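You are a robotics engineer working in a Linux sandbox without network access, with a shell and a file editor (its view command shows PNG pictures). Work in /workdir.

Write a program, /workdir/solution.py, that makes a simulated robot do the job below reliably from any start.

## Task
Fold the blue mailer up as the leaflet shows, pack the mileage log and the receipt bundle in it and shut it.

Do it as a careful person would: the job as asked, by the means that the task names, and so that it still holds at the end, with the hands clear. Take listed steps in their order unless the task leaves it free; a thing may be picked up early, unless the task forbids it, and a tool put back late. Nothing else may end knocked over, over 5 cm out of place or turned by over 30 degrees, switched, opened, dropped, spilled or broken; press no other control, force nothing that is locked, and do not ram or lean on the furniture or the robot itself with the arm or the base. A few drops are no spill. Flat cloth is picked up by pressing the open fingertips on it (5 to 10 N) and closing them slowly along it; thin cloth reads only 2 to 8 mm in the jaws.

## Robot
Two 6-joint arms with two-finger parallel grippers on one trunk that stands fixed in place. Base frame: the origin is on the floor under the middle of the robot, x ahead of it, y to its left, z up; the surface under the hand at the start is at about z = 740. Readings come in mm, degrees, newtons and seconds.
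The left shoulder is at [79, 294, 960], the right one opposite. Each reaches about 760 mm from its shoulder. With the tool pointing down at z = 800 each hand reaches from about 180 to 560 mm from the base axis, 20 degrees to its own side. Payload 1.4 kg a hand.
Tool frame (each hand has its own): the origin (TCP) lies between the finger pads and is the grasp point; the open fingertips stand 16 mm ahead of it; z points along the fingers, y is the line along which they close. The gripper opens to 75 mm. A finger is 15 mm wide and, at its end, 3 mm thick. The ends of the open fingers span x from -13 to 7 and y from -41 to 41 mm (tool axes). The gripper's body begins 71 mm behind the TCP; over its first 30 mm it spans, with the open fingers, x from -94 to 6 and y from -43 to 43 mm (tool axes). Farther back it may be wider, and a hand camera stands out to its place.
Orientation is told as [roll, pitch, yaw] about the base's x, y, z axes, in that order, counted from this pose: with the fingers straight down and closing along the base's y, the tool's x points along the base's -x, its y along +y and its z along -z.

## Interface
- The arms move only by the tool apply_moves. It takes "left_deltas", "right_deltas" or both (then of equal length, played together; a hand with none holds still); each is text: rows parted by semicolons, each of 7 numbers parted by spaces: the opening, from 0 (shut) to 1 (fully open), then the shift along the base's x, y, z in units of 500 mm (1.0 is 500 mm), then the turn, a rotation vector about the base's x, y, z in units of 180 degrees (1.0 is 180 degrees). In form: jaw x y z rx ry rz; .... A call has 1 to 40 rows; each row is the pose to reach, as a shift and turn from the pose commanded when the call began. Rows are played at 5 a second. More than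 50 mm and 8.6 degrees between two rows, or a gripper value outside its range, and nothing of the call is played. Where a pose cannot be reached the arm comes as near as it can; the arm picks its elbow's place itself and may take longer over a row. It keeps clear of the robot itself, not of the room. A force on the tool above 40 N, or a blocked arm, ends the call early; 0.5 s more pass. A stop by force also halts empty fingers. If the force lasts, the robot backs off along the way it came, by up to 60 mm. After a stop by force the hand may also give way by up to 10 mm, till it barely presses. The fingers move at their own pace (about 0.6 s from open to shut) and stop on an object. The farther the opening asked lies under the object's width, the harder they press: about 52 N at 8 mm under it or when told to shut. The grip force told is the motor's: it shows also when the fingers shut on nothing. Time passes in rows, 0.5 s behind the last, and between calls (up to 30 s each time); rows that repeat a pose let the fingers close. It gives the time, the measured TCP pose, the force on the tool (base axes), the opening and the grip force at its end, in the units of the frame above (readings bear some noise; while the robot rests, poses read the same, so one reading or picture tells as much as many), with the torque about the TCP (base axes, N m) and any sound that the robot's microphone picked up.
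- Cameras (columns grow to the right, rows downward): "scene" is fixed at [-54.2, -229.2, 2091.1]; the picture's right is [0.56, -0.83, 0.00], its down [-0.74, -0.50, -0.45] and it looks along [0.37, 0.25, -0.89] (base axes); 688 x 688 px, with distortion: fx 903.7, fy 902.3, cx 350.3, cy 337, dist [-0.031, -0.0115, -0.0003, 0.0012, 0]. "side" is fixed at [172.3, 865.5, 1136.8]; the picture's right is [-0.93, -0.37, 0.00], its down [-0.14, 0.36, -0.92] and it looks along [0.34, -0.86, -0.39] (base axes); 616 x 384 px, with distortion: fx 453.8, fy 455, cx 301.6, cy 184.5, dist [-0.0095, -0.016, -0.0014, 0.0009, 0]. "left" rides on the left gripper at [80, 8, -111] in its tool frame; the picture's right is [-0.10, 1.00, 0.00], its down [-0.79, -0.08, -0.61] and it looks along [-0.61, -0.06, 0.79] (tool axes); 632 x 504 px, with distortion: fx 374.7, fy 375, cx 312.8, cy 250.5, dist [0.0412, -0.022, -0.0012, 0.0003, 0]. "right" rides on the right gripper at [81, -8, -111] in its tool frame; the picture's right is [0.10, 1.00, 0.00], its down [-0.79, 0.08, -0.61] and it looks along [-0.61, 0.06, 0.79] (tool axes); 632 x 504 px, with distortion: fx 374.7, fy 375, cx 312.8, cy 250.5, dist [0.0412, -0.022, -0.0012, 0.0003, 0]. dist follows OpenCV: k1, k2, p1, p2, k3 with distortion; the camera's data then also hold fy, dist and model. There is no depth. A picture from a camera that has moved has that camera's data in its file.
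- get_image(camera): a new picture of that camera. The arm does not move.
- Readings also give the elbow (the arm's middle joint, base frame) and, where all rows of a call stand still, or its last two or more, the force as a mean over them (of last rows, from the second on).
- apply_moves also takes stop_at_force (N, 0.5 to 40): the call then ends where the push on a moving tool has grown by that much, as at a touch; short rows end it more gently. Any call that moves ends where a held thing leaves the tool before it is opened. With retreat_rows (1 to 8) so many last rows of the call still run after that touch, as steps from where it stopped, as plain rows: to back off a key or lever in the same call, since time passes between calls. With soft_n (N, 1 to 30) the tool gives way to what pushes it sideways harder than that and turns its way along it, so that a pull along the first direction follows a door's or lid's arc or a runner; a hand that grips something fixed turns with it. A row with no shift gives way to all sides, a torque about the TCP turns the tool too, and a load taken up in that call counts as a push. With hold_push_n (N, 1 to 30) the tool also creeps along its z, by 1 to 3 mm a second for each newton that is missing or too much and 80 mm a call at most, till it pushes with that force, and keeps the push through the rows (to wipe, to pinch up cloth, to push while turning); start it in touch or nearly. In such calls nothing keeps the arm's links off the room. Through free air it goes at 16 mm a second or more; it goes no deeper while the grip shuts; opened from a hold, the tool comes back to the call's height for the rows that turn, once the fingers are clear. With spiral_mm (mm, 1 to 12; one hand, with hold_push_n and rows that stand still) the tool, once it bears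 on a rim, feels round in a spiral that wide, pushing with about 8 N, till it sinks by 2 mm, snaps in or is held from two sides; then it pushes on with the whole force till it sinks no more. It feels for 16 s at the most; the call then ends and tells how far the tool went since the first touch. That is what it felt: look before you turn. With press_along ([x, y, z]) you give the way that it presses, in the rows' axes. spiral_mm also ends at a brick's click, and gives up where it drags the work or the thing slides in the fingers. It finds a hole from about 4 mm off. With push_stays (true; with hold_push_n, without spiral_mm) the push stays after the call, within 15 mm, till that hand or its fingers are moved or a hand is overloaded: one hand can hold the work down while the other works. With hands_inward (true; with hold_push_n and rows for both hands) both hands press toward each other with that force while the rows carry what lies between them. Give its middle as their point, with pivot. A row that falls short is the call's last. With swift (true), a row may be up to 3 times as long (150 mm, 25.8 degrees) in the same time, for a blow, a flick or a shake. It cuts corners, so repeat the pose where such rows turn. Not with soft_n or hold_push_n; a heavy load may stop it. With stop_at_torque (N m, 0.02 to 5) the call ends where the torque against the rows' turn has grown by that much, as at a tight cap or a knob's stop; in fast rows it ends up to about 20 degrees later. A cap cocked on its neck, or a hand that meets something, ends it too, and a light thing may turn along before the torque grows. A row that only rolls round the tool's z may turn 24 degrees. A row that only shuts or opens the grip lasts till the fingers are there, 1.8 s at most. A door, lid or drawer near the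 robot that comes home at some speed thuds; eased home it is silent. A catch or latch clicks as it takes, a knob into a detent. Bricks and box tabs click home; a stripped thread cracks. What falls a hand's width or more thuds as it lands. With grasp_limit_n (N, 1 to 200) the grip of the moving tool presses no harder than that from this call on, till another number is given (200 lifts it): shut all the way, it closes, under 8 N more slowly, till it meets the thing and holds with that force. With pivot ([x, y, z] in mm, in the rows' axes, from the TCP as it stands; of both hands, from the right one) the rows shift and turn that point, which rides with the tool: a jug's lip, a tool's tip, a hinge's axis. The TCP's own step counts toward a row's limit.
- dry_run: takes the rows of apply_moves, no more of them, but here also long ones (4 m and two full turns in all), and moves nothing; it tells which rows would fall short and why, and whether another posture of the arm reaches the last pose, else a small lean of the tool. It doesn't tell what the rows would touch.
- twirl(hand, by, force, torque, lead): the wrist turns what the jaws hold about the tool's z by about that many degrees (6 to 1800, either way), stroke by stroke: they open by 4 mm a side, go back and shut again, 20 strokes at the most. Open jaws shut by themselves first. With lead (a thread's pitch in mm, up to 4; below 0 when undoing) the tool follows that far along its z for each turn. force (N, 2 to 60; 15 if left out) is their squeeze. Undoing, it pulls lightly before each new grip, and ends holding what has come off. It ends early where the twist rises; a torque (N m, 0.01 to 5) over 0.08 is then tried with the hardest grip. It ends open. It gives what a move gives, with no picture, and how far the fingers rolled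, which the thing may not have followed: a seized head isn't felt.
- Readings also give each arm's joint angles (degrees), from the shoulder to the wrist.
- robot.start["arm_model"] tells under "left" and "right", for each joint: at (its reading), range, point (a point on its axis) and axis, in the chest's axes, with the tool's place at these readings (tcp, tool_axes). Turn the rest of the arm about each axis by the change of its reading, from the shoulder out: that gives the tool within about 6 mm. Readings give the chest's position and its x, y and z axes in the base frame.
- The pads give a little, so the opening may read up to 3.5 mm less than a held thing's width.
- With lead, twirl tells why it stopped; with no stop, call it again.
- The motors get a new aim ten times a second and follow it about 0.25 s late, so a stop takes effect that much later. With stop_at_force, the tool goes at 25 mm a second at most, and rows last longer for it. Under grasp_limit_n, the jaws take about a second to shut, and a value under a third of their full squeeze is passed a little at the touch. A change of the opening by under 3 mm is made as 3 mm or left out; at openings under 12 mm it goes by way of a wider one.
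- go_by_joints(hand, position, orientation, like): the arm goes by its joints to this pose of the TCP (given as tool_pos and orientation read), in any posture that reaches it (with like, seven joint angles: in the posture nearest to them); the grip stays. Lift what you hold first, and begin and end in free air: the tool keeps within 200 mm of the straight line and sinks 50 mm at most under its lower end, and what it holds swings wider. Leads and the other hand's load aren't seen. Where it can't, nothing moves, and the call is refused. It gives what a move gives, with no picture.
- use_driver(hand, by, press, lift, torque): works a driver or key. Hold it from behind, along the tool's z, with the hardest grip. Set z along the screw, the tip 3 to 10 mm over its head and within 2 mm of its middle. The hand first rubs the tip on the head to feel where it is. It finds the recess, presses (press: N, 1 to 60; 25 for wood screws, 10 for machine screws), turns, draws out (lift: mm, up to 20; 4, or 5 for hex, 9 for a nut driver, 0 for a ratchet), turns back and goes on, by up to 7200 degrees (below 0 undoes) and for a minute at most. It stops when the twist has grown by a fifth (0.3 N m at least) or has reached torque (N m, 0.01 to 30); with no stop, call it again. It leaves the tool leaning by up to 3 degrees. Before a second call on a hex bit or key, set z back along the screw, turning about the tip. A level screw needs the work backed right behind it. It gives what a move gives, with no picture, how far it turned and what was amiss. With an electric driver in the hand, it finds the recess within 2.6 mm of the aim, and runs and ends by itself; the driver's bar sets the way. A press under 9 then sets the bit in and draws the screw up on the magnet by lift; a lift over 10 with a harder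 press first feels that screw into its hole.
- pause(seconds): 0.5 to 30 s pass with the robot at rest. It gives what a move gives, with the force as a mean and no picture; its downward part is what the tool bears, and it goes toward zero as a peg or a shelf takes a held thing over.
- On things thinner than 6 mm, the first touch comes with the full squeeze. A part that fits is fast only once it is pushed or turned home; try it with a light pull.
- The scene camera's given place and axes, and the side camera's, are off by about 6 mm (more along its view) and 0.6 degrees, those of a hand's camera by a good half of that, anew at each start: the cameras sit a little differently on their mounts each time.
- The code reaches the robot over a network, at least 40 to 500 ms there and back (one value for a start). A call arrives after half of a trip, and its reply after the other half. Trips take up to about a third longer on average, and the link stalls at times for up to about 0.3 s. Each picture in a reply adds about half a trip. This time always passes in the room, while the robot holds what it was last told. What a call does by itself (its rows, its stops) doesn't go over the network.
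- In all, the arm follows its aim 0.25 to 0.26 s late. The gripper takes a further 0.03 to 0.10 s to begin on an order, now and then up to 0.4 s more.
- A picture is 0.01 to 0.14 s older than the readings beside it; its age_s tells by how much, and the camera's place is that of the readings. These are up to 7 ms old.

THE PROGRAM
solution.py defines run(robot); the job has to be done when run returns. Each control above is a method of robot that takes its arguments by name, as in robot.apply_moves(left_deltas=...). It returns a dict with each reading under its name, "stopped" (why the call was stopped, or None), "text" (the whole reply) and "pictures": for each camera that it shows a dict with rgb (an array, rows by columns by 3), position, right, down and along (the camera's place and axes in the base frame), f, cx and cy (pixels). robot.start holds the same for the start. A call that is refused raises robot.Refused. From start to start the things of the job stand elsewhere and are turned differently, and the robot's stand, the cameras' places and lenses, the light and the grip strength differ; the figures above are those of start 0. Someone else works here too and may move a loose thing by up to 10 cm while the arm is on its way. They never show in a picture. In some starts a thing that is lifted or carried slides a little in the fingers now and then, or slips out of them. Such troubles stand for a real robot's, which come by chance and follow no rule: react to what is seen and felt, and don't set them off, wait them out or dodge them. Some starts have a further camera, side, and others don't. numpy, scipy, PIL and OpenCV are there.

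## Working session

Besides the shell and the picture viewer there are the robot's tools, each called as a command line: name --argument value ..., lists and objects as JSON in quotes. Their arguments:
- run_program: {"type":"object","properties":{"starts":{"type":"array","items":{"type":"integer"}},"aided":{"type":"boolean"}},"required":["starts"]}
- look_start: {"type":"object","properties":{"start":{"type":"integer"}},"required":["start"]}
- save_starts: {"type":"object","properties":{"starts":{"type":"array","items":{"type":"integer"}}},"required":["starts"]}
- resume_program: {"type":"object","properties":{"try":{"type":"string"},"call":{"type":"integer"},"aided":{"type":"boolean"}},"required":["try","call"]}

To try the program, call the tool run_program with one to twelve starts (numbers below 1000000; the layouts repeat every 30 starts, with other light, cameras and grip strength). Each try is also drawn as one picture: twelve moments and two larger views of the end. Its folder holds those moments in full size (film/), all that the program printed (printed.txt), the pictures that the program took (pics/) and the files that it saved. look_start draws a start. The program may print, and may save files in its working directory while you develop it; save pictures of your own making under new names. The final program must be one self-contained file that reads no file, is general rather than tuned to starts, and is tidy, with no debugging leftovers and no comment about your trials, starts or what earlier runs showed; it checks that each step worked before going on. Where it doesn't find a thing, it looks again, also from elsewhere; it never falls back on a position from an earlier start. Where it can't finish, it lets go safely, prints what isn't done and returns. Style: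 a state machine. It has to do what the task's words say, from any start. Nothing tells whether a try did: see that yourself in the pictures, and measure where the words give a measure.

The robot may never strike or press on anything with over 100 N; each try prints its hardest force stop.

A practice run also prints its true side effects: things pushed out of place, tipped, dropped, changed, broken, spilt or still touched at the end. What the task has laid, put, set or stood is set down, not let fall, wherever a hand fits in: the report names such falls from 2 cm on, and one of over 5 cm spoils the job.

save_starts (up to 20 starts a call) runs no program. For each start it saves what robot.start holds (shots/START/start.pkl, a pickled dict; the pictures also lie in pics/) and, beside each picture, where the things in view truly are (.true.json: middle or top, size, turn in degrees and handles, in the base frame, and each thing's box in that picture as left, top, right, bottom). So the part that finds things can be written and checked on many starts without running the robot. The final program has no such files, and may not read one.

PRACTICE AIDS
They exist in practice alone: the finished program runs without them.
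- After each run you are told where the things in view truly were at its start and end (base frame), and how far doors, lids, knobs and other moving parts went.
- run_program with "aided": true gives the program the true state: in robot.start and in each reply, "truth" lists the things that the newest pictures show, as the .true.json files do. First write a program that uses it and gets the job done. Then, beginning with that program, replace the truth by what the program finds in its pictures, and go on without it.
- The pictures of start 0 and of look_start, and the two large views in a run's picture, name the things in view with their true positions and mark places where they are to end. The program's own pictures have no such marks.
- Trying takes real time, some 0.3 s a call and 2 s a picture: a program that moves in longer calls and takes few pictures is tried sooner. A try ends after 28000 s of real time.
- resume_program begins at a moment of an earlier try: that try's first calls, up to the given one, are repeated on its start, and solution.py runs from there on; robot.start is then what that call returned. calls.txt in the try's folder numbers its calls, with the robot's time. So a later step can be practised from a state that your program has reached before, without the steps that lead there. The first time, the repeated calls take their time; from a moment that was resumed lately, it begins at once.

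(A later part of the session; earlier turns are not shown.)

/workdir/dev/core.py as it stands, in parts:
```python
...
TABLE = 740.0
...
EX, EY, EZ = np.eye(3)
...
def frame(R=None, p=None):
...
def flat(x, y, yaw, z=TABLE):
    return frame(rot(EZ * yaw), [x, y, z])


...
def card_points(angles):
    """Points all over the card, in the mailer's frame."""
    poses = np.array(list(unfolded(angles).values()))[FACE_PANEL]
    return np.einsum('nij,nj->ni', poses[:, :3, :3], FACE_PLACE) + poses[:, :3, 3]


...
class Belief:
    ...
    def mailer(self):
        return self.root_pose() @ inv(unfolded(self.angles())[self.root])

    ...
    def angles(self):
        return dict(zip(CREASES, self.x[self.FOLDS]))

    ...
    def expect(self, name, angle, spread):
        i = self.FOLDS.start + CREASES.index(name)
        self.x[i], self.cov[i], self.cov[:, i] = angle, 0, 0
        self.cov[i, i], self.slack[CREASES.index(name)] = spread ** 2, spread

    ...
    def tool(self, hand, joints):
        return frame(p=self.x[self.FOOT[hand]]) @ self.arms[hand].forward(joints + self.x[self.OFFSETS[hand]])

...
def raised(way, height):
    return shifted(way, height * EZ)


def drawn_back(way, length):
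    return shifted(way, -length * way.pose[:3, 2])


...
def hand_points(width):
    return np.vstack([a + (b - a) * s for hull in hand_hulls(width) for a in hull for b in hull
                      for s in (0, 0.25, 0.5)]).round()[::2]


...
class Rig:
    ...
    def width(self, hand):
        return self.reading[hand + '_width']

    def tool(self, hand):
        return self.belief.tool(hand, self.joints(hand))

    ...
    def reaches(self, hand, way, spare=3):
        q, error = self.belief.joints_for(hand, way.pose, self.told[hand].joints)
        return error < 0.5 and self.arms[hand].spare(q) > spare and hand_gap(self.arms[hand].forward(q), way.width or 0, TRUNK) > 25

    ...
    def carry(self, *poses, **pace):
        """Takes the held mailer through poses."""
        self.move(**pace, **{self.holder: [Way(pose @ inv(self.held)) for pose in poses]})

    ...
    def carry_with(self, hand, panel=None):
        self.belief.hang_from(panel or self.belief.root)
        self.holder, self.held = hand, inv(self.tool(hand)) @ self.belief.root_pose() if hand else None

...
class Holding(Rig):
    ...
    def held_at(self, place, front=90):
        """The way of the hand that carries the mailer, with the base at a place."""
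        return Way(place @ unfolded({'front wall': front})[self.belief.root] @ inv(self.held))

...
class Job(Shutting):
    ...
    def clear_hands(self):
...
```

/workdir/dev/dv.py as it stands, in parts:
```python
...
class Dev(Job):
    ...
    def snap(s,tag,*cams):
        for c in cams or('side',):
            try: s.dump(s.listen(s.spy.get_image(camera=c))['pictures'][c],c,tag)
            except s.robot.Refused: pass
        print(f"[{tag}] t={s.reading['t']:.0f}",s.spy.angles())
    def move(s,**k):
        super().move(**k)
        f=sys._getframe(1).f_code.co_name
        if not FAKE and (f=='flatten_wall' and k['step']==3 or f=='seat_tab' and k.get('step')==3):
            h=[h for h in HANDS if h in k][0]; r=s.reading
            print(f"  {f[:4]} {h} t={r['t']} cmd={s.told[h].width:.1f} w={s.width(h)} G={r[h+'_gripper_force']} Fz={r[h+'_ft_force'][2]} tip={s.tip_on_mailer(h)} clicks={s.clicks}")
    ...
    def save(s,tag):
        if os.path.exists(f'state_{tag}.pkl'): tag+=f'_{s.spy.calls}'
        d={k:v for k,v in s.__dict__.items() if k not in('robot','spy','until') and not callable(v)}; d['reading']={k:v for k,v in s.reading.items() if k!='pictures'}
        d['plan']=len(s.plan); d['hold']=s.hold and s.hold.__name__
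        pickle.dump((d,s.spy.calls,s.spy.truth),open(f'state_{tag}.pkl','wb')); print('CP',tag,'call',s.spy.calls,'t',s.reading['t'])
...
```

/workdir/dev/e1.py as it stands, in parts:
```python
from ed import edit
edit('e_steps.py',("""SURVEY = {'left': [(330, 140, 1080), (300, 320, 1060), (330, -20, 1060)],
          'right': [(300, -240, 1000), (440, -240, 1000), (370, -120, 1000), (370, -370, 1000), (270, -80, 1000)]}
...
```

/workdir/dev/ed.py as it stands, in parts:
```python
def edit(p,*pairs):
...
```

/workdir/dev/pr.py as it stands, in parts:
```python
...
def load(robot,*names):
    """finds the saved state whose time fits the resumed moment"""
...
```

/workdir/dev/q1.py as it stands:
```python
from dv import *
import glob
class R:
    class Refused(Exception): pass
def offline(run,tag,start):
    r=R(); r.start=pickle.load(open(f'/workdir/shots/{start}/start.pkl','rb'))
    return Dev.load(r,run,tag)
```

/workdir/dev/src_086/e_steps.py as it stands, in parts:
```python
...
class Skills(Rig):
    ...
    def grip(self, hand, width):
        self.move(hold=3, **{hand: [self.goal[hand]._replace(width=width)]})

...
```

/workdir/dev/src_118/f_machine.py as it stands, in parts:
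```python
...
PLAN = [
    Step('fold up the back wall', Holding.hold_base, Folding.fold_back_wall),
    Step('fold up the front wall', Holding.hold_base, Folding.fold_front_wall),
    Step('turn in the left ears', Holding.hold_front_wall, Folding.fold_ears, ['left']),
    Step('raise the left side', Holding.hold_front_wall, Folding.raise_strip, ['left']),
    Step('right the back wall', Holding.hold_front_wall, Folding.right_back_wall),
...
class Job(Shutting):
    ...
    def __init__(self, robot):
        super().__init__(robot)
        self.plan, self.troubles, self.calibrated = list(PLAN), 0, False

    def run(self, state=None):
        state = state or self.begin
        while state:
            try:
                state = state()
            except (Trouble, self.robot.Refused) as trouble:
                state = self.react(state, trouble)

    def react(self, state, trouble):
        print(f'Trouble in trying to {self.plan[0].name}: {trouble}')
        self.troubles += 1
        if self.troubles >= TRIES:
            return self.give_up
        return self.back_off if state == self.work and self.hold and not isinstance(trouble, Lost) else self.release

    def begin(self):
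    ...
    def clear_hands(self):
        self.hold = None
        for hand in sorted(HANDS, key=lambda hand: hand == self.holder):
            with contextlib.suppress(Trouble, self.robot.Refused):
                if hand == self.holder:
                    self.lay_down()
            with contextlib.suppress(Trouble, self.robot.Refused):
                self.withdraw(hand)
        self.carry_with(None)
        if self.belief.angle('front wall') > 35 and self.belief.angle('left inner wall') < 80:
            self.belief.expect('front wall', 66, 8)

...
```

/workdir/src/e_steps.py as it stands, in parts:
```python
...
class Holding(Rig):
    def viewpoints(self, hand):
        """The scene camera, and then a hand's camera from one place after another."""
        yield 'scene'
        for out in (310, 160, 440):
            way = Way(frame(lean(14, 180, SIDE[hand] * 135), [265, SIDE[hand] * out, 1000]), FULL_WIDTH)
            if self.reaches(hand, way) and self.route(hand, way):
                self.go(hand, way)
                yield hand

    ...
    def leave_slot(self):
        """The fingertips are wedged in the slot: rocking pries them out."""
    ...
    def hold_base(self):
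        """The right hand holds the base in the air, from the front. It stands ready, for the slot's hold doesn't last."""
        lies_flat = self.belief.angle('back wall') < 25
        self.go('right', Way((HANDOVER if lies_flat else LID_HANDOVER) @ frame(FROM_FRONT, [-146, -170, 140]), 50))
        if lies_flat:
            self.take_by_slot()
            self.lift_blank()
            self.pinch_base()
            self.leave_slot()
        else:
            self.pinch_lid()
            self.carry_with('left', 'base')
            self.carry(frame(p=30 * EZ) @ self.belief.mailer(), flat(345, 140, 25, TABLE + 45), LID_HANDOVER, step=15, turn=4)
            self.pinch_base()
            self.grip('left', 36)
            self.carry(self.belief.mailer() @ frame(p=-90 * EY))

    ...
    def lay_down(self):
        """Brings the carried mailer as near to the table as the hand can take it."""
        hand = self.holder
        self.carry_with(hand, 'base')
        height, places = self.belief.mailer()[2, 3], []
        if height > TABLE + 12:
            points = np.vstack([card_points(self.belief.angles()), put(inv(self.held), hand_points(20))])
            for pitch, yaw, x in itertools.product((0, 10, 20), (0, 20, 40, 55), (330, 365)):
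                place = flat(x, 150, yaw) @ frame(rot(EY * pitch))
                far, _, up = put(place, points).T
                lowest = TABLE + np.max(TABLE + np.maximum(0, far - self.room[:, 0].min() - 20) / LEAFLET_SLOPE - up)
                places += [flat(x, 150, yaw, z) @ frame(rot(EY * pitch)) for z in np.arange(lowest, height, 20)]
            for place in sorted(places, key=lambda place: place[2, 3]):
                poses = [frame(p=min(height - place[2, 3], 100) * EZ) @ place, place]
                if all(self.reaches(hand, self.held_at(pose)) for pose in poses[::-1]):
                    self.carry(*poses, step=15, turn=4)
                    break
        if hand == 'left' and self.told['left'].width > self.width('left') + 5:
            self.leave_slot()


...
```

```bash
cd /workdir; W=200 ./lg
```

```text
/workdir/runs/119_start12
truth [392.0, 59.0, 741.0] -6.0
scene [270. 430. 950.] outline [402.  52.] -6 fit [399.3  51.2] -6 Sighting(due=323, met=np.int64(323))
left [ 265.  310. 1000.] outline [362.  56.] -9 fit [369.8  51.4] -10 Sighting(due=258, met=np.int64(258))
left [ 265.  160. 1000.] outline [370.  64.] -9 fit [381.   58.3] -10 Sighting(due=265, met=np.int64(265))
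left [ 265.  440. 1000.] outline [366.  44.] -9 fit [369.3  44.1] -11 Sighting(due=178, met=np.int64(178))
scene [ 270. -430.  950.] mileage log 0.73 0.43 [ 8.4 -7.4  0. ]
scene [ 270. -430.  950.] receipt bundle 0.88 0.55 [ 6.4 -5.7  0. ]
right [ 265. -310. 1000.] mileage log 0.59 0.43 [  0.5 -13.8   0. ]
right [ 265. -310. 1000.] receipt bundle 0.33 0.55 [-100.2  -23.9    0. ]
right [ 265. -160. 1000.] mileage log 0.75 0.43 [-1.1 -6.6  0. ]
right [ 265. -160. 1000.] receipt bundle 0.85 0.55 [ -1.4 -10.    0. ]
right [ 265. -440. 1000.] mileage log 0.59 0.43 [ -2.  -22.4   0. ]
right [ 265. -440. 1000.] receipt bundle 0.76 0.55 [-16.9 -26.5   0. ]

/workdir/runs/119_start19
truth [253.0, 153.0, 741.0] -1.0
scene [270. 430. 950.] outline [258. 152.] 0 fit [258.8 150.5] -1 Sighting(due=263, met=np.int64(260))
left [ 265.  310. 1000.] outline [282. 136.] 0 fit [270.2 141.8] 2 Sighting(due=254, met=np.int64(186))
left [ 265.  160. 1000.] outline [270.  96.] 3 fit [256.4 119.1] 1 Sighting(due=176, met=np.int64(175))
left [ 265.  440. 1000.] outline [282. 164.] 0 fit [270.1 165.7] 4 Sighting(due=255, met=np.int64(207))
scene [ 270. -430.  950.] mileage log 0.73 0.43 [4.7 0.1 0. ]
scene [ 270. -430.  950.] receipt bundle 0.92 0.55 [ 5.1 -2.3  0. ]
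right [ 265. -310. 1000.] mileage log 0.49 0.43 [-10.5  -5.5   0. ]
right [ 265. -310. 1000.] receipt bundle 0.81 0.55 [-11.6  -2.5   0. ]
right [ 265. -160. 1000.] mileage log 0.1 0.43 [126.3 343.3   0. ]
right [ 265. -160. 1000.] receipt bundle 0.31 0.55 [9.7 0.5 0. ]
right [ 265. -440. 1000.] mileage log 0.72 0.43 [-6.4  2.2  0. ]
right [ 265. -440. 1000.] receipt bundle 0.37 0.55 [-95.6 -43.5   0. ]

/workdir/runs/119_start26
truth [305.0, 40.0, 741.0] 6.0
scene [270. 430. 950.] outline [302.  40.] 6 fit [301.8  41.8] 6 Sighting(due=323, met=np.int64(322))
left [ 265.  310. 1000.] outline [318.  36.] 3 fit [312.   36.8] 6 Sighting(due=262, met=np.int64(259))
left [ 265.  160. 1000.] outline [322.  16.] 3 fit [312.9  24.2] 4 Sighting(due=246, met=np.int64(245))
left [ 265.  440. 1000.] outline [306.  60.] 6 fit [306.4  52.7] 7 Sighting(due=202, met=np.int64(200))
scene [ 270. -430.  950.] mileage log 0.79 0.43 [-3.  5.  0.]
scene [ 270. -430.  950.] receipt bundle 0.85 0.55 [-3.7  1.6  0. ]
right [ 265. -310. 1000.] mileage log 0.64 0.43 [ 9. -3.  0.]
right [ 265. -310. 1000.] receipt bundle 0.84 0.55 [ 7.6 -4.   0. ]
right [ 265. -160. 1000.] mileage log 0.13 0.43 [275.4 257.6   0. ]
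right [ 265. -160. 1000.] receipt bundle 0.61 0.55 [9.  8.9 0. ]
right [ 265. -440. 1000.] mileage log 0.68 0.43 [  1. -15.   0.]
right [ 265. -440. 1000.] receipt bundle 0.66 0.55 [ -4.3 -20.5   0. ]

/workdir/runs/119_start5
truth [296.0, 148.0, 741.0] 34.0
scene [270. 430. 950.] outline [290. 148.] 33 fit [294.8 150.4] 34 Sighting(due=294, met=np.int64(294))
left [ 265.  310. 1000.] outline [298. 160.] 36 fit [298.9 158.3] 36 Sighting(due=247, met=np.int64(245))
left [ 265.  160. 1000.] outline [306. 152.] 36 fit [304.  152.9] 35 Sighting(due=186, met=np.int64(186))
left [ 265.  440. 1000.] outline [298. 164.] 36 fit [300.6 159.6] 36 Sighting(due=225, met=np.int64(223))
scene [ 270. -430.  950.] mileage log 0.79 0.43 [-2.9  0.8  0. ]
scene [ 270. -430.  950.] receipt bundle 0.83 0.55 [-3.2  4.3  0. ]
right [ 265. -310. 1000.] mileage log 0.47 0.43 [-24.3 -17.7   0. ]
right [ 265. -310. 1000.] receipt bundle 0.54 0.55 [-15.1 -13.6   0. ]
right [ 265. -160. 1000.] mileage log 0.69 0.43 [ -4.3 -19.1   0. ]
right [ 265. -160. 1000.] receipt bundle 0.38 0.55 [21. 80.  0.]
right [ 265. -440. 1000.] mileage log 0.06 0.43 [166.6 215.2   0. ]
right [ 265. -440. 1000.] receipt bundle 0.41 0.55 [-19.  -0.   0.]
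```

```bash
cd /workdir/dev; python3 - <<'E'
from ed import edit
edit('e_steps.py',("for out in (310, 160, 440):","for out in (310, 160, 440, 235, 375):"))
E
python3 mk.py; cat >> pr.py <<'E'
def watch(g,*cams):
    play=g.play
    def f(rows):
        r=play(rows); h=list(rows[0])
        g.snap(f"{sys._getframe(2).f_code.co_name}<{sys._getframe(3).f_code.co_name} {h} n={len(rows)} "+' '.join(f"{g.tool(k)[:3,3]} z{g.tool(k)[:3,2]} w{g.width(k)}" for k in h),*cams); return r
    g.play=f
E
cat > exp.py <<'E'
from pr import *
def run(robot):
    g=load(robot,'111_start28'); watch(g,'side','scene'); g.clear_hands()
E
cat sheet.py
```

```text
import sys,glob,pickle,cv2,numpy as np,os
def sheet(run,cams=None,sel=None,cols=3,w=632,out='/workdir/pics/v.png',crop=True):
    sys.path.insert(0,'/workdir/dev'); from lib import camT,proj,ap,inv
    ims=[]
    for f in sorted(glob.glob(run+'/snap_*.pkl')):
        n=int(os.path.basename(f).split('_')[1]); 
        if sel and not(sel[0]<=n<=sel[1]): continue
        p=pickle.load(open(f,'rb'))
        if cams and p['cam'] not in cams: continue
        im=np.ascontiguousarray(p['rgb'][...,::-1]); h=int(w*.8)
        if p['cam'] in('left','right'): im=cv2.resize(im[::-1,::-1],(w,h),interpolation=cv2.INTER_AREA)
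        else:
            c=np.array(p['truth']['blue mailer']['centre'])+[0,0,40] if 'blue mailer' in p['truth'] else np.array([320,130,780.])
            Pc=ap(inv(camT(p)),c); u=proj(p,Pc); half=230*p['f']/Pc[2]; k=w/2/half
            im=cv2.warpAffine(im,np.array([[k,0,w/2-k*u[0]],[0,k,h/2-k*u[1]]]),(w,h),flags=cv2.INTER_CUBIC)
        im=np.ascontiguousarray(im)
        im=(255*(im/255.)**.8).astype(np.uint8)
        cv2.putText(im,f"{n} {p['cam']} {p['tag']}",(4,18),0,.55,(0,0,0),3);cv2.putText(im,f"{n} {p['cam']} {p['tag']}",(4,18),0,.55,(0,255,255),1)
        ims.append(im)
    while len(ims)%cols: ims.append(ims[0]*0)
    cv2.imwrite(out,np.vstack([np.hstack(ims[i:i+cols]) for i in range(0,len(ims),cols)]))
if __name__=='__main__':
    import argparse; a=argparse.ArgumentParser(); a.add_argument('-r',default=None); a.add_argument('-c',default=''); a.add_argument('-s',type=int,nargs=2); a.add_argument('-n',type=int,default=3); a.add_argument('-w',type=int,default=500)
    a=a.parse_args(); run=sorted(glob.glob('/workdir/runs/'+(a.r or '')+'*'))[-1]; print(run)
    sheet(run,a.c.split(',') if a.c else None,a.s,a.n,a.w)
```

resume_program --try "111_start28" --call 61 --aided true

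```text
start 28: the program ran to its end; ended at 147 s after 18 calls; force stops 0; side effects: records box on the floor; picture: runs/120_start28/film.png
truly, at the start (base frame, mm): blue mailer middle [359.0, 185.0, 741.0], turned -76.0 degrees; mileage log middle [508.0, -163.0, 752.0], turned 8.0 degrees; blue mailer inside top [363.0, 186.0, 743.0], turned -76.0 degrees; receipt bundle middle [514.0, -262.0, 752.0], turned -1.0 degrees; blue mailer front wall middle [288.0, 167.0, 741.0], turned to 0.0 degrees (shut 90.0, open 0.0); blue mailer back wall middle [431.0, 203.0, 741.0], turned to -0.0 degrees (shut 90.0, open 0.0); blue mailer right outer wall middle [387.0, 77.0, 741.0], turned to -0.0 degrees (shut 90.0, open 0.0); blue mailer right front ear middle [314.0, 70.0, 741.0], turned to -0.0 degrees (shut 90.0, open 0.0); blue mailer right back ear middle [454.0, 105.0, 741.0], turned to 0.0 degrees (shut 90.0, open 0.0); blue mailer right wall top middle [394.0, 47.0, 741.0], turned to -0.0 degrees (shut 90.0, open 0.0); blue mailer left outer wall middle [332.0, 292.0, 741.0], turned to -0.0 degrees (shut 90.0, open 0.0); blue mailer left front ear middle [265.0, 264.0, 741.0], turned to -0.0 degrees (shut 90.0, open 0.0); blue mailer left back ear middle [405.0, 299.0, 741.0], turned to 0.0 degrees (shut 90.0, open 0.0); blue mailer right inner wall middle [401.0, 18.0, 741.0], turned to -0.0 degrees (shut 90.0, open 0.0); blue mailer lid middle [502.0, 220.0, 741.0], turned to -0.0 degrees (shut 90.0, open 0.0); blue mailer left wall top middle [325.0, 322.0, 741.0], turned to -0.0 degrees (shut 90.0, open 0.0)
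truly, at the end (base frame, mm): blue mailer middle [478.0, -902.0, 69.0], turned -168.0 degrees; mileage log middle [508.0, -163.0, 752.0], turned 8.0 degrees; blue mailer inside top [479.0, -903.0, 65.0], turned -168.0 degrees; receipt bundle middle [514.0, -263.0, 752.0], turned -1.0 degrees; records tray middle [511.0, -213.0, 745.0], turned 4.0 degrees
truly, parts that move: blue mailer front wall turns from 90 (shut) to 0 (open) degrees: 0 at the start, -2.7 to 0.1 on the way, -2.7 at the end; blue mailer back wall turns from 90 (shut) to 0 (open) degrees: -0 at the start, -0 to 87 on the way, 80.9 at the end; blue mailer right outer wall turns from 90 (shut) to 0 (open) degrees: -0 at the start, -0.3 to -0 on the way, -0.3 at the end; blue mailer right front ear turns from 90 (shut) to 0 (open) degrees: -0 at the start, -0 to -0 on the way, -0 at the end; blue mailer right back ear turns from 90 (shut) to 0 (open) degrees: 0 at the start, -37.1 to 0 on the way, -37.1 at the end; blue mailer right wall top turns from 90 (shut) to 0 (open) degrees: -0 at the start, -0 to -0 on the way, -0 at the end; blue mailer left outer wall turns from 90 (shut) to 0 (open) degrees: -0 at the start, -0.3 to -0 on the way, -0.3 at the end; blue mailer left front ear turns from 90 (shut) to 0 (open) degrees: -0 at the start, -0 to -0 on the way, 0 at the end
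```

```bash
cd /workdir; W=250 ./lg
```

```text
/workdir/runs/120_start28
loaded 111_start28 pre_fw 1.2
[move<go ['left'] n=2 [271.4 428.5 948.6] z[ 0. -0. -1.] w62.2] t=127 box [428, 34, 971] 26 tilt 44 bw=87 lbe=-37 rbe=-37
[move<carry ['right'] n=17 [336.4 113.4 851.6] z[ 0.5  0.8 -0.3] w2.1] t=132 box [368, 146, 835] 54 tilt 21 bw=87 lbe=-37 rbe=-37
[move<relax ['right'] n=2 [336.7 113.3 851.7] z[ 0.5  0.8 -0.3] w2.1] t=133 box [368, 146, 835] 54 tilt 21 bw=87 lbe=-37 rbe=-37
[move<grip ['right'] n=4 [336.7 113.4 851.7] z[ 0.5  0.8 -0.3] w20.2] t=140 box [364, 142, 817] 55 tilt 40 fw=-3 bw=81 lbe=-37 rbe=-37
[move<let_go ['right'] n=1 [336.7 113.4 851.6] z[ 0.5  0.8 -0.3] w20.2] t=141 box [364, 142, 817] 55 tilt 40 fw=-3 bw=81 lbe=-37 rbe=-37
   >> 147.2 ['heard: thud, thud']
[move<go ['right'] n=28 [ 268.4 -431.2  945.9] z[-0. -0. -1.] w19.6] t=147 box [478, -902, 69] -78 tilt 100 
```

```bash
cd /workdir/dev; cat > t12.py <<'E'
from q1 import *
g=offline('111_start28','pre_fw',28)
hand='right'; g.carry_with(hand,'base')
for flatblank in (0,1):
  if flatblank: g.belief.expect('back wall',0,1)
  points=np.vstack([card_points(g.belief.angles()),put(inv(g.held),hand_points(20))]); res=[]
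  for pitch,roll,yaw,x,y in itertools.product((0,10,20,30),(0,),(0,20,40,55,70,85),(330,365,400),(150,75,0)):
    R=frame(rot(EY*pitch)@rot(EX*roll)); far,_,up=put(flat(x,y,yaw)@R,points).T
    lowest=TABLE+np.max(TABLE+np.maximum(0,far-g.room[:,0].min()-20)/LEAFLET_SLOPE-up)
    for z in np.arange(lowest,960,20):
        way=g.held_at(flat(x,y,yaw,z)@R)
        if g.reaches(hand,way) and g.reaches(hand,drawn_back(way,90)._replace(width=50)):
            res.append((round(z),round(z-lowest),pitch,roll,yaw,x,y)); break
  print(g.room[:,0].min(),sorted(res)[:25])
E
time python3 t12.py
```

```text
608.4121006693509 [(760, 0, 20, 0, 70, 400, 150), (760, 0, 20, 0, 85, 365, 150), (771, 0, 30, 0, 70, 400, 75), (771, 0, 30, 0, 70, 400, 150), (780, 20, 20, 0, 70, 400, 75), (786, 20, 10, 0, 85, 400, 75), (786, 20, 10, 0, 85, 400, 150), (811, 40, 30, 0, 0, 400, 0), (811, 40, 30, 0, 0, 400, 75), (811, 40, 30, 0, 0, 400, 150), (811, 40, 30, 0, 55, 400, 150), (811, 40, 30, 0, 70, 365, 150), (820, 60, 20, 0, 85, 330, 150), (831, 60, 30, 0, 0, 330, 0), (831, 60, 30, 0, 0, 330, 75), (831, 60, 30, 0, 0, 330, 150), (831, 60, 30, 0, 0, 365, 0), (831, 60, 30, 0, 0, 365, 75), (831, 60, 30, 0, 0, 365, 150), (831, 60, 30, 0, 20, 365, 0), (831, 60, 30, 0, 20, 365, 75), (831, 60, 30, 0, 20, 400, 0), (831, 60, 30, 0, 20, 400, 75), (831, 60, 30, 0, 20, 400, 150), (831, 60, 30, 0, 40, 365, 0)]
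608.4121006693509 [(801, 20, 10, 0, 85, 400, 75), (801, 20, 10, 0, 85, 400, 150), (821, 0, 20, 0, 70, 400, 75), (821, 0, 20, 0, 70, 400, 150), (821, 0, 20, 0, 85, 330, 150), (821, 0, 20, 0, 85, 365, 150), (841, 60, 10, 0, 85, 365, 75), (841, 60, 10, 0, 85, 365, 150), (859, 0, 30, 0, 0, 330, 0), (859, 0, 30, 0, 0, 330, 75), (859, 0, 30, 0, 0, 330, 150), (859, 0, 30, 0, 0, 365, 0), (859, 0, 30, 0, 0, 365, 75), (859, 0, 30, 0, 0, 365, 150), (859, 0, 30, 0, 0, 400, 0), (859, 0, 30, 0, 0, 400, 75), (859, 0, 30, 0, 0, 400, 150), (859, 0, 30, 0, 20, 330, 0), (859, 0, 30, 0, 20, 330, 75), (859, 0, 30, 0, 20, 330, 150), (859, 0, 30, 0, 20, 365, 0), (859, 0, 30, 0, 20, 365, 75), (859, 0, 30, 0, 20, 365, 150), (859, 0, 30, 0, 20, 400, 0), (859, 0, 30, 0, 20, 400, 75)]
real	0m31.987s
user	0m32.106s
sys	0m0.036s
```

```bash
cd /workdir/dev; cat > e1.py <<'E'
from ed import edit
edit('e_steps.py',('''        """Brings the carried mailer as near to the table as the hand can take it."""''',
'''        """Brings the carried mailer as near to the table as the hand can take it and still draw out."""'''),
("itertools.product((0, 10, 20), (0, 20, 40, 55), (330, 365))","itertools.product((0, 15, 30, 40), (0, 20), (330, 365))"),
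("""                if all(self.reaches(hand, self.held_at(pose)) for pose in poses[::-1]):
""","""                if all(self.reaches(hand, way) for way in (drawn_back(self.held_at(place), 90), *map(self.held_at, poses))):
"""),
("""            self.leave_slot()


# ---""","""            self.leave_slot()
        elif self.belief.mailer()[2, 3] > TABLE + 12:
            self.grip(hand, 60)


# ---"""))
edit('f_machine.py',("""        return self.back_off if state == self.work and self.hold and not isinstance(trouble, Lost) else self.release
""","""        # What is still pinched in the air is not let go at the first doubt.
        aloft = self.hold == Holding.hold_base and self.width('right') > 1 and self.troubles < 3
        keeps_hold = state == self.work and self.hold and (aloft or not isinstance(trouble, Lost))
        return self.back_off if keeps_hold else self.release
"""))
E
python3 e1.py; python3 mk.py
cat > exp.py <<'E'
from pr import *
def run(robot):
    g=load(robot,'111_start28'); play=g.play; watch(g,'side'); g.clear_hands(); g.play=play; g.until='lears'; g.run(g.search)
E
```

```text
(no output)
```

resume_program --try "111_start28" --call 61 --aided true

```text
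start 28: the program ran to its end; ended at 277 s after 65 calls; force stops 0; side effects: records box front is still touched; picture: runs/121_start28/film.png
truly, at the start (base frame, mm): blue mailer middle [359.0, 185.0, 741.0], turned -76.0 degrees; mileage log middle [508.0, -163.0, 752.0], turned 8.0 degrees; blue mailer inside top [363.0, 186.0, 743.0], turned -76.0 degrees; receipt bundle middle [514.0, -262.0, 752.0], turned -1.0 degrees; blue mailer front wall middle [288.0, 167.0, 741.0], turned to 0.0 degrees (shut 90.0, open 0.0); blue mailer back wall middle [431.0, 203.0, 741.0], turned to -0.0 degrees (shut 90.0, open 0.0); blue mailer right outer wall middle [387.0, 77.0, 741.0], turned to -0.0 degrees (shut 90.0, open 0.0); blue mailer right front ear middle [314.0, 70.0, 741.0], turned to -0.0 degrees (shut 90.0, open 0.0); blue mailer right back ear middle [454.0, 105.0, 741.0], turned to 0.0 degrees (shut 90.0, open 0.0); blue mailer right wall top middle [394.0, 47.0, 741.0], turned to -0.0 degrees (shut 90.0, open 0.0); blue mailer left outer wall middle [332.0, 292.0, 741.0], turned to -0.0 degrees (shut 90.0, open 0.0); blue mailer left front ear middle [265.0, 264.0, 741.0], turned to -0.0 degrees (shut 90.0, open 0.0); blue mailer left back ear middle [405.0, 299.0, 741.0], turned to 0.0 degrees (shut 90.0, open 0.0); blue mailer right inner wall middle [401.0, 18.0, 741.0], turned to -0.0 degrees (shut 90.0, open 0.0); blue mailer lid middle [502.0, 220.0, 741.0], turned to -0.0 degrees (shut 90.0, open 0.0); blue mailer left wall top middle [325.0, 322.0, 741.0], turned to -0.0 degrees (shut 90.0, open 0.0)
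truly, at the end (base frame, mm): blue mailer middle [365.0, 237.0, 741.0], turned -80.0 degrees; mileage log middle [508.0, -163.0, 752.0], turned 8.0 degrees; blue mailer inside top [369.0, 237.0, 743.0], turned -80.0 degrees; receipt bundle middle [514.0, -262.0, 752.0], turned -1.0 degrees; blue mailer front wall middle [319.0, 228.0, 769.0], turned to 88.5 degrees (shut 90.0, open 0.0); blue mailer right front ear middle [336.0, 130.0, 767.0], turned to -0.0 degrees (shut 90.0, open 0.0); blue mailer right outer wall middle [384.0, 127.0, 742.0], turned to 0.0 degrees (shut 90.0, open 0.0); blue mailer right wall top middle [390.0, 97.0, 742.0], turned to -0.0 degrees (shut 90.0, open 0.0); blue mailer back wall middle [418.0, 246.0, 768.0], turned to 75.9 degrees (shut 90.0, open 0.0); blue mailer right back ear middle [443.0, 152.0, 764.0], turned to -29.4 degrees (shut 90.0, open 0.0); blue mailer left front ear middle [325.0, 309.0, 768.0], turned to 93.1 degrees (shut 90.0, open 0.0); blue mailer right inner wall middle [395.0, 67.0, 742.0], turned to -0.0 degrees (shut 90.0, open 0.0); blue mailer right lid wing middle [451.0, 159.0, 838.0], turned to 0.0 degrees (shut 90.0, open 0.0); blue mailer lid middle [435.0, 249.0, 838.0], turned to -0.5 degrees (shut 90.0, open 0.0); blue mailer left back ear middle [384.0, 322.0, 772.0], turned to 88.3 degrees (shut 90.0, open 0.0); blue mailer left outer wall middle [346.0, 346.0, 741.0], turned to -0.0 degrees (shut 90.0, open 0.0)
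truly, parts that move: blue mailer front wall turns from 90 (shut) to 0 (open) degrees: 0 at the start, 0 to 106.1 on the way, 88.5 at the end; blue mailer back wall turns from 90 (shut) to 0 (open) degrees: -0 at the start, -0 to 89.3 on the way, 75.9 at the end; blue mailer right outer wall turns from 90 (shut) to 0 (open) degrees: -0 at the start, -0.3 to -0 on the way, 0 at the end; blue mailer right front ear turns from 90 (shut) to 0 (open) degrees: -0 at the start, -0 to -0 on the way, -0 at the end; blue mailer right back ear turns from 90 (shut) to 0 (open) degrees: 0 at the start, -37.1 to 0 on the way, -29.4 at the end; blue mailer right wall top turns from 90 (shut) to 0 (open) degrees: -0 at the start, -0 to -0 on the way, -0 at the end; blue mailer left outer wall turns from 90 (shut) to 0 (open) degrees: -0 at the start, -3.7 to 0.8 on the way, -0 at the end; blue mailer left front ear turns from 90 (shut) to 0 (open) degrees: -0 at the start, -0 to 158.7 on the way, 93.1 at the end
```

```bash
cd /workdir; W=200 ./lg
```

```text
/workdir/runs/121_start28
loaded 111_start28 pre_fw 1.2
[move<go ['left'] n=2 [271.4 428.5 948.6] z[ 0. -0. -1.] w62.2] t=127 box [428, 34, 971] 26 tilt 44 bw=87 lbe=-37 rbe=-37
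[move<carry ['right'] n=19 [328.9 153.9 812.9] z[ 0.8  0.  -0.6] w2.1] t=132 box [361, 147, 781] -1 tilt 40 bw=85 lbe=-29 rbe=-27
[move<grip ['right'] n=4 [329.5 153.5 812.4] z[ 0.8  0.  -0.6] w60.1] t=134 box [353, 147, 770] -1 tilt 29 bw=86 lbe=-29 rbe=-27
[move<relax ['right'] n=2 [329.5 153.5 812.3] z[ 0.8  0.  -0.6] w60.1] t=135 box [353, 147, 770] -1 tilt 29 bw=86 lbe=-29 rbe=-27
[move<grip ['right'] n=4 [329.5 153.5 812.3] z[ 0.8  0.  -0.6] w60.1] t=136 box [353, 147, 770] -1 tilt 29 bw=86 lbe=-29 rbe=-27
[move<let_go ['right'] n=4 [297.8 150.2 829.6] z[ 0.8 -0.  -0.6] w60.1] t=138 box [351, 147, 769] 0 tilt 28 bw=86 lbe=-29 rbe=-28
[move<go ['right'] n=31 [ 271.  -429.9  948. ] z[-0. -0. -1.] w60.1] t=145 box [338, 147, 741] 0 tilt 0 bw=88 lbe=-29
  look 24 scene 183/200 at [336.9 147.9 741.5] 0 tilt 0 bw=89 lbe=-38 rbe=-36 | TRUE box [338, 147, 741] 0 tilt 0 bw=88 lbe=-29 rbe=-29 | ERR lbe-9 rbe-7
  look 25 left 122/129 at [337.2 147.7 741.5] 0 tilt 0 bw=90 lbe=-30 rbe=-36 | TRUE box [338, 147, 741] 0 tilt 0 bw=88 lbe=-29 rbe=-29 
  look 26 left 61/85 at [344.3 170.2 912.6] 32 tilt 6 bw=90 lbe=-30 rbe=-25 | TRUE box [342, 170, 916] 32 tilt 5 bw=82 lbe=-29 rbe=-29 | ERR bw+8
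  look 27 scene 300/314 at [426.5  40.1 970.3] 44 tilt 44 bw=84 lbe=-31 rbe=-27 | TRUE box [425, 36, 973] 25 tilt 44 bw=82 lbe=-29 rbe=-29 
  look 28 left 124/127 at [426.2  38.6 972.3] 44 tilt 44 bw=83 lbe=-28 rbe=-27 | TRUE box [425, 36, 973] 25 tilt 44 bw=82 lbe=-29 rbe=-29 
  look 29 scene 243/277 at [ 444.5   24.2 1003.1] 23 tilt 39 fw=53 bw=83 lbe=-28 rbe=-27 | TRUE box [443, 21, 1005] 32 tilt 39 fw=53 bw=82 lbe=-29 rbe=-29 
[fw] t=219 box [443, 21, 1005] 32 tilt 39 fw=53 bw=82 lbe=-29 rbe=-29
  look 31 scene 235/255 at [365.1 237.6 741.5] 10 tilt 0 fw=89 bw=84 lbe=-31 rbe=-25 | TRUE box [365, 237, 741] 10 tilt 0 fw=88 bw=83 lbe=-29 rbe=-29 
  look 32 left 72/79 at [365.1 237.9 741.5] 10 tilt 0 fw=89 bw=82 lbe=-28 rbe=-25 | TRUE box [365, 237, 741] 10 tilt 0 fw=88 bw=83 lbe=-29 rbe=-29 
  look 33 left 137/142 at [365.2 237.4 741.5] 11 tilt 0 fw=88 bw=76 lbe=87 rbe=-25 | TRUE box [365, 237, 741] 10 tilt 0 fw=88 bw=76 lbe=88 
  look 34 left 124/168 at [364.  236.7 741.5] 10 tilt 0 fw=88 bw=74 lbe=87 rbe=-25 | TRUE box [365, 237, 741] 10 tilt 0 fw=88 bw=76 lbe=88 rbe=-29 
  look 35 left 91/92 at [367.6 236.8 741.5] 11 tilt 0 fw=88 bw=75 lfe=88 lbe=88 rbe=-25 | TRUE box [365, 237, 741] 10 tilt 0 fw=88 bw=76 lfe=93 lbe=88 rbe=-29 
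[lears] t=277 box [365, 237, 741] 10 tilt 0 fw=88 bw=76 lfe=93 lbe=88 rbe=-29
search_fw=78 pre_fw=91 pre_lears=112 
```

```bash
cd /workdir/dev; cat > e1.py <<'E'
from ed import edit
edit('e_steps.py',("""                poses = [frame(p=min(height - place[2, 3], 100) * EZ) @ place, place]
                if all(self.reaches(hand, way) for way in (drawn_back(self.held_at(place), 90), *map(self.held_at, poses))):
                    self.carry(*poses, step=15, turn=4)
""","""                ways = [raised(self.held_at(place), min(height - place[2, 3], 100)), self.held_at(place)]
                if all(self.reaches(hand, way) for way in (drawn_back(ways[1]._replace(width=60), 90), *ways)):
                    self.move(step=15, turn=4, **{hand: ways})
"""))
edit('f_machine.py',("""        self.plan, self.troubles, self.calibrated = list(PLAN), 0, False
""","""        self.plan, self.troubles, self.calibrated = list(PLAN), 0, False
        self.setbacks = (Trouble, robot.Refused, ValueError, ArithmeticError)  # the last two: geometry without a solution
"""),
("except (Trouble, self.robot.Refused) as trouble","except self.setbacks as trouble"),
("""            with contextlib.suppress(Trouble, self.robot.Refused):
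                if""","""            with contextlib.suppress(*self.setbacks):
                if"""),
("""            with contextlib.suppress(Trouble, self.robot.Refused):
                self.w""","""            with contextlib.suppress(*self.setbacks):
                self.w"""))
E
python3 e1.py; python3 mk.py; sed -i "s/if k not in('robot','spy','until')/if k not in('robot','spy','until','setbacks')/" dv.py; python3 fake.py 27 | tail -3
printf 'from dv import *\ndef run(robot):\n    Dev(robot).run()\n' > exp.py; cp -r ../src src_122
```

```text
shut t=764 gap 555
The mailer is folded, packed and shut.
cpu 6.0
```

run_program --starts '[32,33,34,36,37,38,40,41,42,43,44,46]' --aided true

```text
start 32: the program ran to its end; ended at 887 s after 350 calls; force stops 0; side effects: none; picture: runs/122_start32/film.png
truly, at the start (base frame, mm): blue mailer middle [271.0, 93.0, 741.0], turned -75.0 degrees; mileage log middle [469.0, -384.0, 752.0], turned -115.0 degrees; blue mailer inside top [275.0, 94.0, 743.0], turned -75.0 degrees; receipt bundle middle [381.0, -336.0, 752.0], turned -124.0 degrees; blue mailer back wall middle [343.0, 112.0, 741.0], turned to -0.0 degrees (shut 90.0, open 0.0); blue mailer right back ear middle [368.0, 15.0, 741.0], turned to 0.0 degrees (shut 90.0, open 0.0); blue mailer right outer wall middle [301.0, -14.0, 741.0], turned to -0.0 degrees (shut 90.0, open 0.0); blue mailer lid middle [413.0, 131.0, 741.0], turned to -0.0 degrees (shut 90.0, open 0.0); blue mailer right lid wing middle [437.0, 43.0, 741.0], turned to 0.0 degrees (shut 90.0, open 0.0); blue mailer right wall top middle [309.0, -44.0, 741.0], turned to -0.0 degrees (shut 90.0, open 0.0); blue mailer front wall middle [200.0, 74.0, 741.0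], turned to 0.0 degrees (shut 90.0, open 0.0); blue mailer left back ear middle [315.0, 208.0, 741.0], turned to 0.0 degrees (shut 90.0, open 0.0); blue mailer right front ear middle [228.0, -23.0, 741.0], turned to -0.0 degrees (shut 90.0, open 0.0); blue mailer left outer wall middle [242.0, 200.0, 741.0], turned to -0.0 degrees (shut 90.0, open 0.0); blue mailer left lid wing middle [389.0, 220.0, 741.0], turned to 0.0 degrees (shut 90.0, open 0.0); blue mailer right inner wall middle [316.0, -73.0, 741.0], turned to -0.0 degrees (shut 90.0, open 0.0)
truly, at the end (base frame, mm): blue mailer middle [387.0, 133.0, 741.0], turned -80.0 degrees; mileage log middle [399.0, 131.0, 751.0], turned 101.0 degrees; blue mailer inside top [391.0, 133.0, 743.0], turned -80.0 degrees; receipt bundle middle [392.0, 133.0, 767.0], turned -80.0 degrees; records tray middle [425.0, -360.0, 745.0], turned -119.0 degrees; blue mailer left wall top middle [373.0, 212.0, 796.0], turned to 91.7 degrees (shut 90.0, open 0.0); blue mailer left front ear middle [347.0, 207.0, 768.0], turned to 89.4 degrees (shut 90.0, open 0.0); blue mailer left outer wall middle [372.0, 215.0, 769.0], turned to 89.5 degrees (shut 90.0, open 0.0); blue mailer left inner wall middle [374.0, 208.0, 770.0], turned to 87.6 degrees (shut 90.0, open 0.0); blue mailer left lid wing middle [376.0, 203.0, 775.0], turned to 92.5 degrees (shut 90.0, open 0.0); blue mailer left back ear middle [399.0, 216.0, 767.0], turned to 89.4 degrees (shut 90.0, open 0.0); blue mailer lid middle [387.0, 133.0, 794.0], turned to 91.5 degrees (shut 90.0, open 0.0); blue mailer front wall middle [340.0, 125.0, 769.0], turned to 89.1 degrees (shut 90.0, open 0.0); blue mailer tuck flap middle [343.0, 125.0, 768.0], turned to 88.0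 degrees (shut 90.0, open 0.0); blue mailer back wall middle [432.0, 141.0, 769.0], turned to 91.4 degrees (shut 90.0, open 0.0); blue mailer right wall top middle [400.0, 54.0, 796.0], turned to 94.4 degrees (shut 90.0, open 0.0)
truly, parts that move: blue mailer back wall turns from 90 (shut) to 0 (open) degrees: -0 at the start, -0.3 to 155.5 on the way, 91.4 at the end; blue mailer right back ear turns from 90 (shut) to 0 (open) degrees: 0 at the start, -62.6 to 154.6 on the way, 89.4 at the end; blue mailer right outer wall turns from 90 (shut) to 0 (open) degrees: -0 at the start, -1.3 to 90.5 on the way, 89.5 at the end; blue mailer lid turns from 90 (shut) to 0 (open) degrees: -0 at the start, -2.6 to 91.5 on the way, 91.5 at the end; blue mailer right lid wing turns from 90 (shut) to 0 (open) degrees: 0 at the start, 0 to 155.8 on the way, 90.8 at the end; blue mailer right wall top turns from 90 (shut) to 0 (open) degrees: -0 at the start, -0 to 99.5 on the way, 94.4 at the end; blue mailer front wall turns from 90 (shut) to 0 (open) degrees: 0 at the start, 0 to 104.5 on the way, 89.1 at the end; blue mailer left back ear turns from 90 (shut) to 0 (open) degrees: 0 at the start, -62.6 to 153.9 on the way, 89.4 at the end

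start 33: the program ran to its end; ended at 151 s after 83 calls; force stops 0; side effects: none; picture: runs/122_start33/film.png
truly, at the start (base frame, mm): blue mailer middle [390.0, 187.0, 741.0], turned -76.0 degrees; mileage log middle [455.0, -292.0, 752.0], turned -152.0 degrees; blue mailer inside top [394.0, 188.0, 743.0], turned -76.0 degrees; receipt bundle middle [415.0, -201.0, 752.0], turned -161.0 degrees; blue mailer front wall middle [318.0, 169.0, 741.0], turned to 0.0 degrees (shut 90.0, open 0.0); blue mailer left front ear middle [295.0, 266.0, 741.0], turned to -0.0 degrees (shut 90.0, open 0.0); blue mailer left outer wall middle [363.0, 295.0, 741.0], turned to -0.0 degrees (shut 90.0, open 0.0); records tray middle [435.0, -247.0, 745.0], turned -156.0 degrees; blue mailer right front ear middle [344.0, 72.0, 741.0], turned to -0.0 degrees (shut 90.0, open 0.0); blue mailer back wall middle [462.0, 205.0, 741.0], turned to -0.0 degrees (shut 90.0, open 0.0); blue mailer left wall top middle [356.0, 324.0, 741.0], turned to -0.0 degrees (shut 90.0, open 0.0); blue mailer left back ear middle [436.0, 301.0, 741.0], turned to 0.0 degrees (shut 90.0, open 0.0); blue mailer right outer wall middle [417.0, 79.0, 741.0], turned to -0.0 degrees (shut 90.0, open 0.0); blue mailer left inner wall middle [348.0, 354.0, 741.0], turned to -0.0 degrees (shut 90.0, open 0.0); blue mailer right wall top middle [424.0, 49.0, 741.0], turned to -0.0 degrees (shut 90.0, open 0.0); blue mailer right back ear middle [484.0, 108.0, 741.0], turned to 0.0 degrees (shut 90.0, open 0.0)
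truly, at the end (base frame, mm): blue mailer middle [390.0, 187.0, 741.0], turned -76.0 degrees; mileage log middle [455.0, -292.0, 752.0], turned -152.0 degrees; blue mailer inside top [394.0, 188.0, 743.0], turned -76.0 degrees; receipt bundle middle [415.0, -201.0, 752.0], turned -161.0 degrees; blue mailer left inner wall middle [348.0, 354.0, 741.0], turned to -0.0 degrees (shut 90.0, open 0.0); blue mailer left wall top middle [356.0, 324.0, 741.0], turned to -0.0 degrees (shut 90.0, open 0.0); blue mailer left outer wall middle [363.0, 295.0, 741.0], turned to -0.0 degrees (shut 90.0, open 0.0); blue mailer left front ear middle [295.0, 266.0, 741.0], turned to -0.0 degrees (shut 90.0, open 0.0); blue mailer left back ear middle [436.0, 301.0, 741.0], turned to 0.0 degrees (shut 90.0, open 0.0); records tray middle [435.0, -247.0, 745.0], turned -156.0 degrees; blue mailer front wall middle [318.0, 169.0, 741.0], turned to 0.0 degrees (shut 90.0, open 0.0); blue mailer left lid wing middle [510.0, 311.0, 741.0], turned to 0.0 degrees (shut 90.0, open 0.0); blue mailer back wall middle [462.0, 205.0, 741.0], turned to -0.0 degrees (shut 90.0, open 0.0); blue mailer lid middle [532.0, 222.0, 741.0], turned to -0.0 degrees (shut 90.0, open 0.0); blue mailer right front ear middle [344.0, 72.0, 741.0], turned to -0.0 degrees (shut 90.0, open 0.0); blue mailer tuck flap middle [599.0, 239.0, 741.0], turned to -0.0 degrees (shut 90.0, open 0.0)
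truly, parts that move: blue mailer front wall turns from 90 (shut) to 0 (open) degrees: 0 at the start, 0 to 0 on the way, 0 at the end; blue mailer left front ear turns from 90 (shut) to 0 (open) degrees: -0 at the start, -0 to -0 on the way, -0 at the end; blue mailer left outer wall turns from 90 (shut) to 0 (open) degrees: -0 at the start, -0 to -0 on the way, -0 at the end; blue mailer right front ear turns from 90 (shut) to 0 (open) degrees: -0 at the start, -0 to -0 on the way, -0 at the end; blue mailer back wall turns from 90 (shut) to 0 (open) degrees: -0 at the start, -0 to -0 on the way, -0 at the end; blue mailer left wall top turns from 90 (shut) to 0 (open) degrees: -0 at the start, -0 to -0 on the way, -0 at the end; blue mailer left back ear turns from 90 (shut) to 0 (open) degrees: 0 at the start, 0 to 0 on the way, 0 at the end; blue mailer right outer wall turns from 90 (shut) to 0 (open) degrees: -0 at the start, -0 to -0 on the way, -0 at the end

start 34: the program ran to its end; ended at 847 s after 344 calls; force stops 0; side effects: none; picture: runs/122_start34/film.png
truly, at the start (base frame, mm): blue mailer middle [269.0, 81.0, 741.0], turned -62.0 degrees; mileage log middle [377.0, -315.0, 752.0], turned 174.0 degrees; blue mailer inside top [272.0, 83.0, 743.0], turned -62.0 degrees; receipt bundle middle [394.0, -216.0, 752.0], turned 165.0 degrees; records tray middle [385.0, -266.0, 745.0], turned 170.0 degrees; blue mailer front wall middle [204.0, 46.0, 741.0], turned to 0.0 degrees (shut 90.0, open 0.0); blue mailer back wall middle [334.0, 117.0, 741.0], turned to -0.0 degrees (shut 90.0, open 0.0); blue mailer right inner wall middle [351.0, -70.0, 741.0], turned to -0.0 degrees (shut 90.0, open 0.0); blue mailer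 left outer wall middle [216.0, 179.0, 741.0], turned to -0.0 degrees (shut 90.0, open 0.0); blue mailer right outer wall middle [322.0, -16.0, 741.0], turned to -0.0 degrees (shut 90.0, open 0.0); blue mailer left front ear middle [158.0, 135.0, 741.0], turned to -0.0 degrees (shut 90.0, open 0.0); blue mailer right front ear middle [253.0, -41.0, 741.0], turned to -0.0 degrees (shut 90.0, open 0.0); blue mailer left back ear middle [285.0, 204.0, 741.0], turned to 0.0 degrees (shut 90.0, open 0.0); blue mailer right back ear middle [380.0, 28.0, 741.0], turned to 0.0 degrees (shut 90.0, open 0.0); blue mailer right wall top middle [336.0, -43.0, 741.0], turned to -0.0 degrees (shut 90.0, open 0.0); blue mailer left wall top middle [202.0, 206.0, 741.0], turned to -0.0 degrees (shut 90.0, open 0.0)
truly, at the end (base frame, mm): blue mailer middle [391.0, 135.0, 741.0], turned -81.0 degrees; mileage log middle [404.0, 133.0, 751.0], turned -81.0 degrees; blue mailer inside top [395.0, 136.0, 743.0], turned -81.0 degrees; receipt bundle middle [397.0, 137.0, 767.0], turned -81.0 degrees; blue mailer left wall top middle [378.0, 215.0, 796.0], turned to 93.0 degrees (shut 90.0, open 0.0); records tray middle [385.0, -266.0, 745.0], turned 170.0 degrees; blue mailer left front ear middle [352.0, 210.0, 768.0], turned to 89.4 degrees (shut 90.0, open 0.0); blue mailer left outer wall middle [378.0, 218.0, 769.0], turned to 89.5 degrees (shut 90.0, open 0.0); blue mailer left inner wall middle [379.0, 211.0, 769.0], turned to 86.2 degrees (shut 90.0, open 0.0); blue mailer left lid wing middle [381.0, 205.0, 775.0], turned to 95.5 degrees (shut 90.0, open 0.0); blue mailer left back ear middle [404.0, 219.0, 767.0], turned to 89.4 degrees (shut 90.0, open 0.0); blue mailer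 lid middle [391.0, 135.0, 794.0], turned to 91.5 degrees (shut 90.0, open 0.0); blue mailer front wall middle [345.0, 128.0, 769.0], turned to 89.1 degrees (shut 90.0, open 0.0); blue mailer tuck flap middle [348.0, 128.0, 768.0], turned to 88.0 degrees (shut 90.0, open 0.0); blue mailer back wall middle [436.0, 143.0, 769.0], turned to 91.4 degrees (shut 90.0, open 0.0); blue mailer right lid wing middle [403.0, 66.0, 775.0], turned to 94.8 degrees (shut 90.0, open 0.0)
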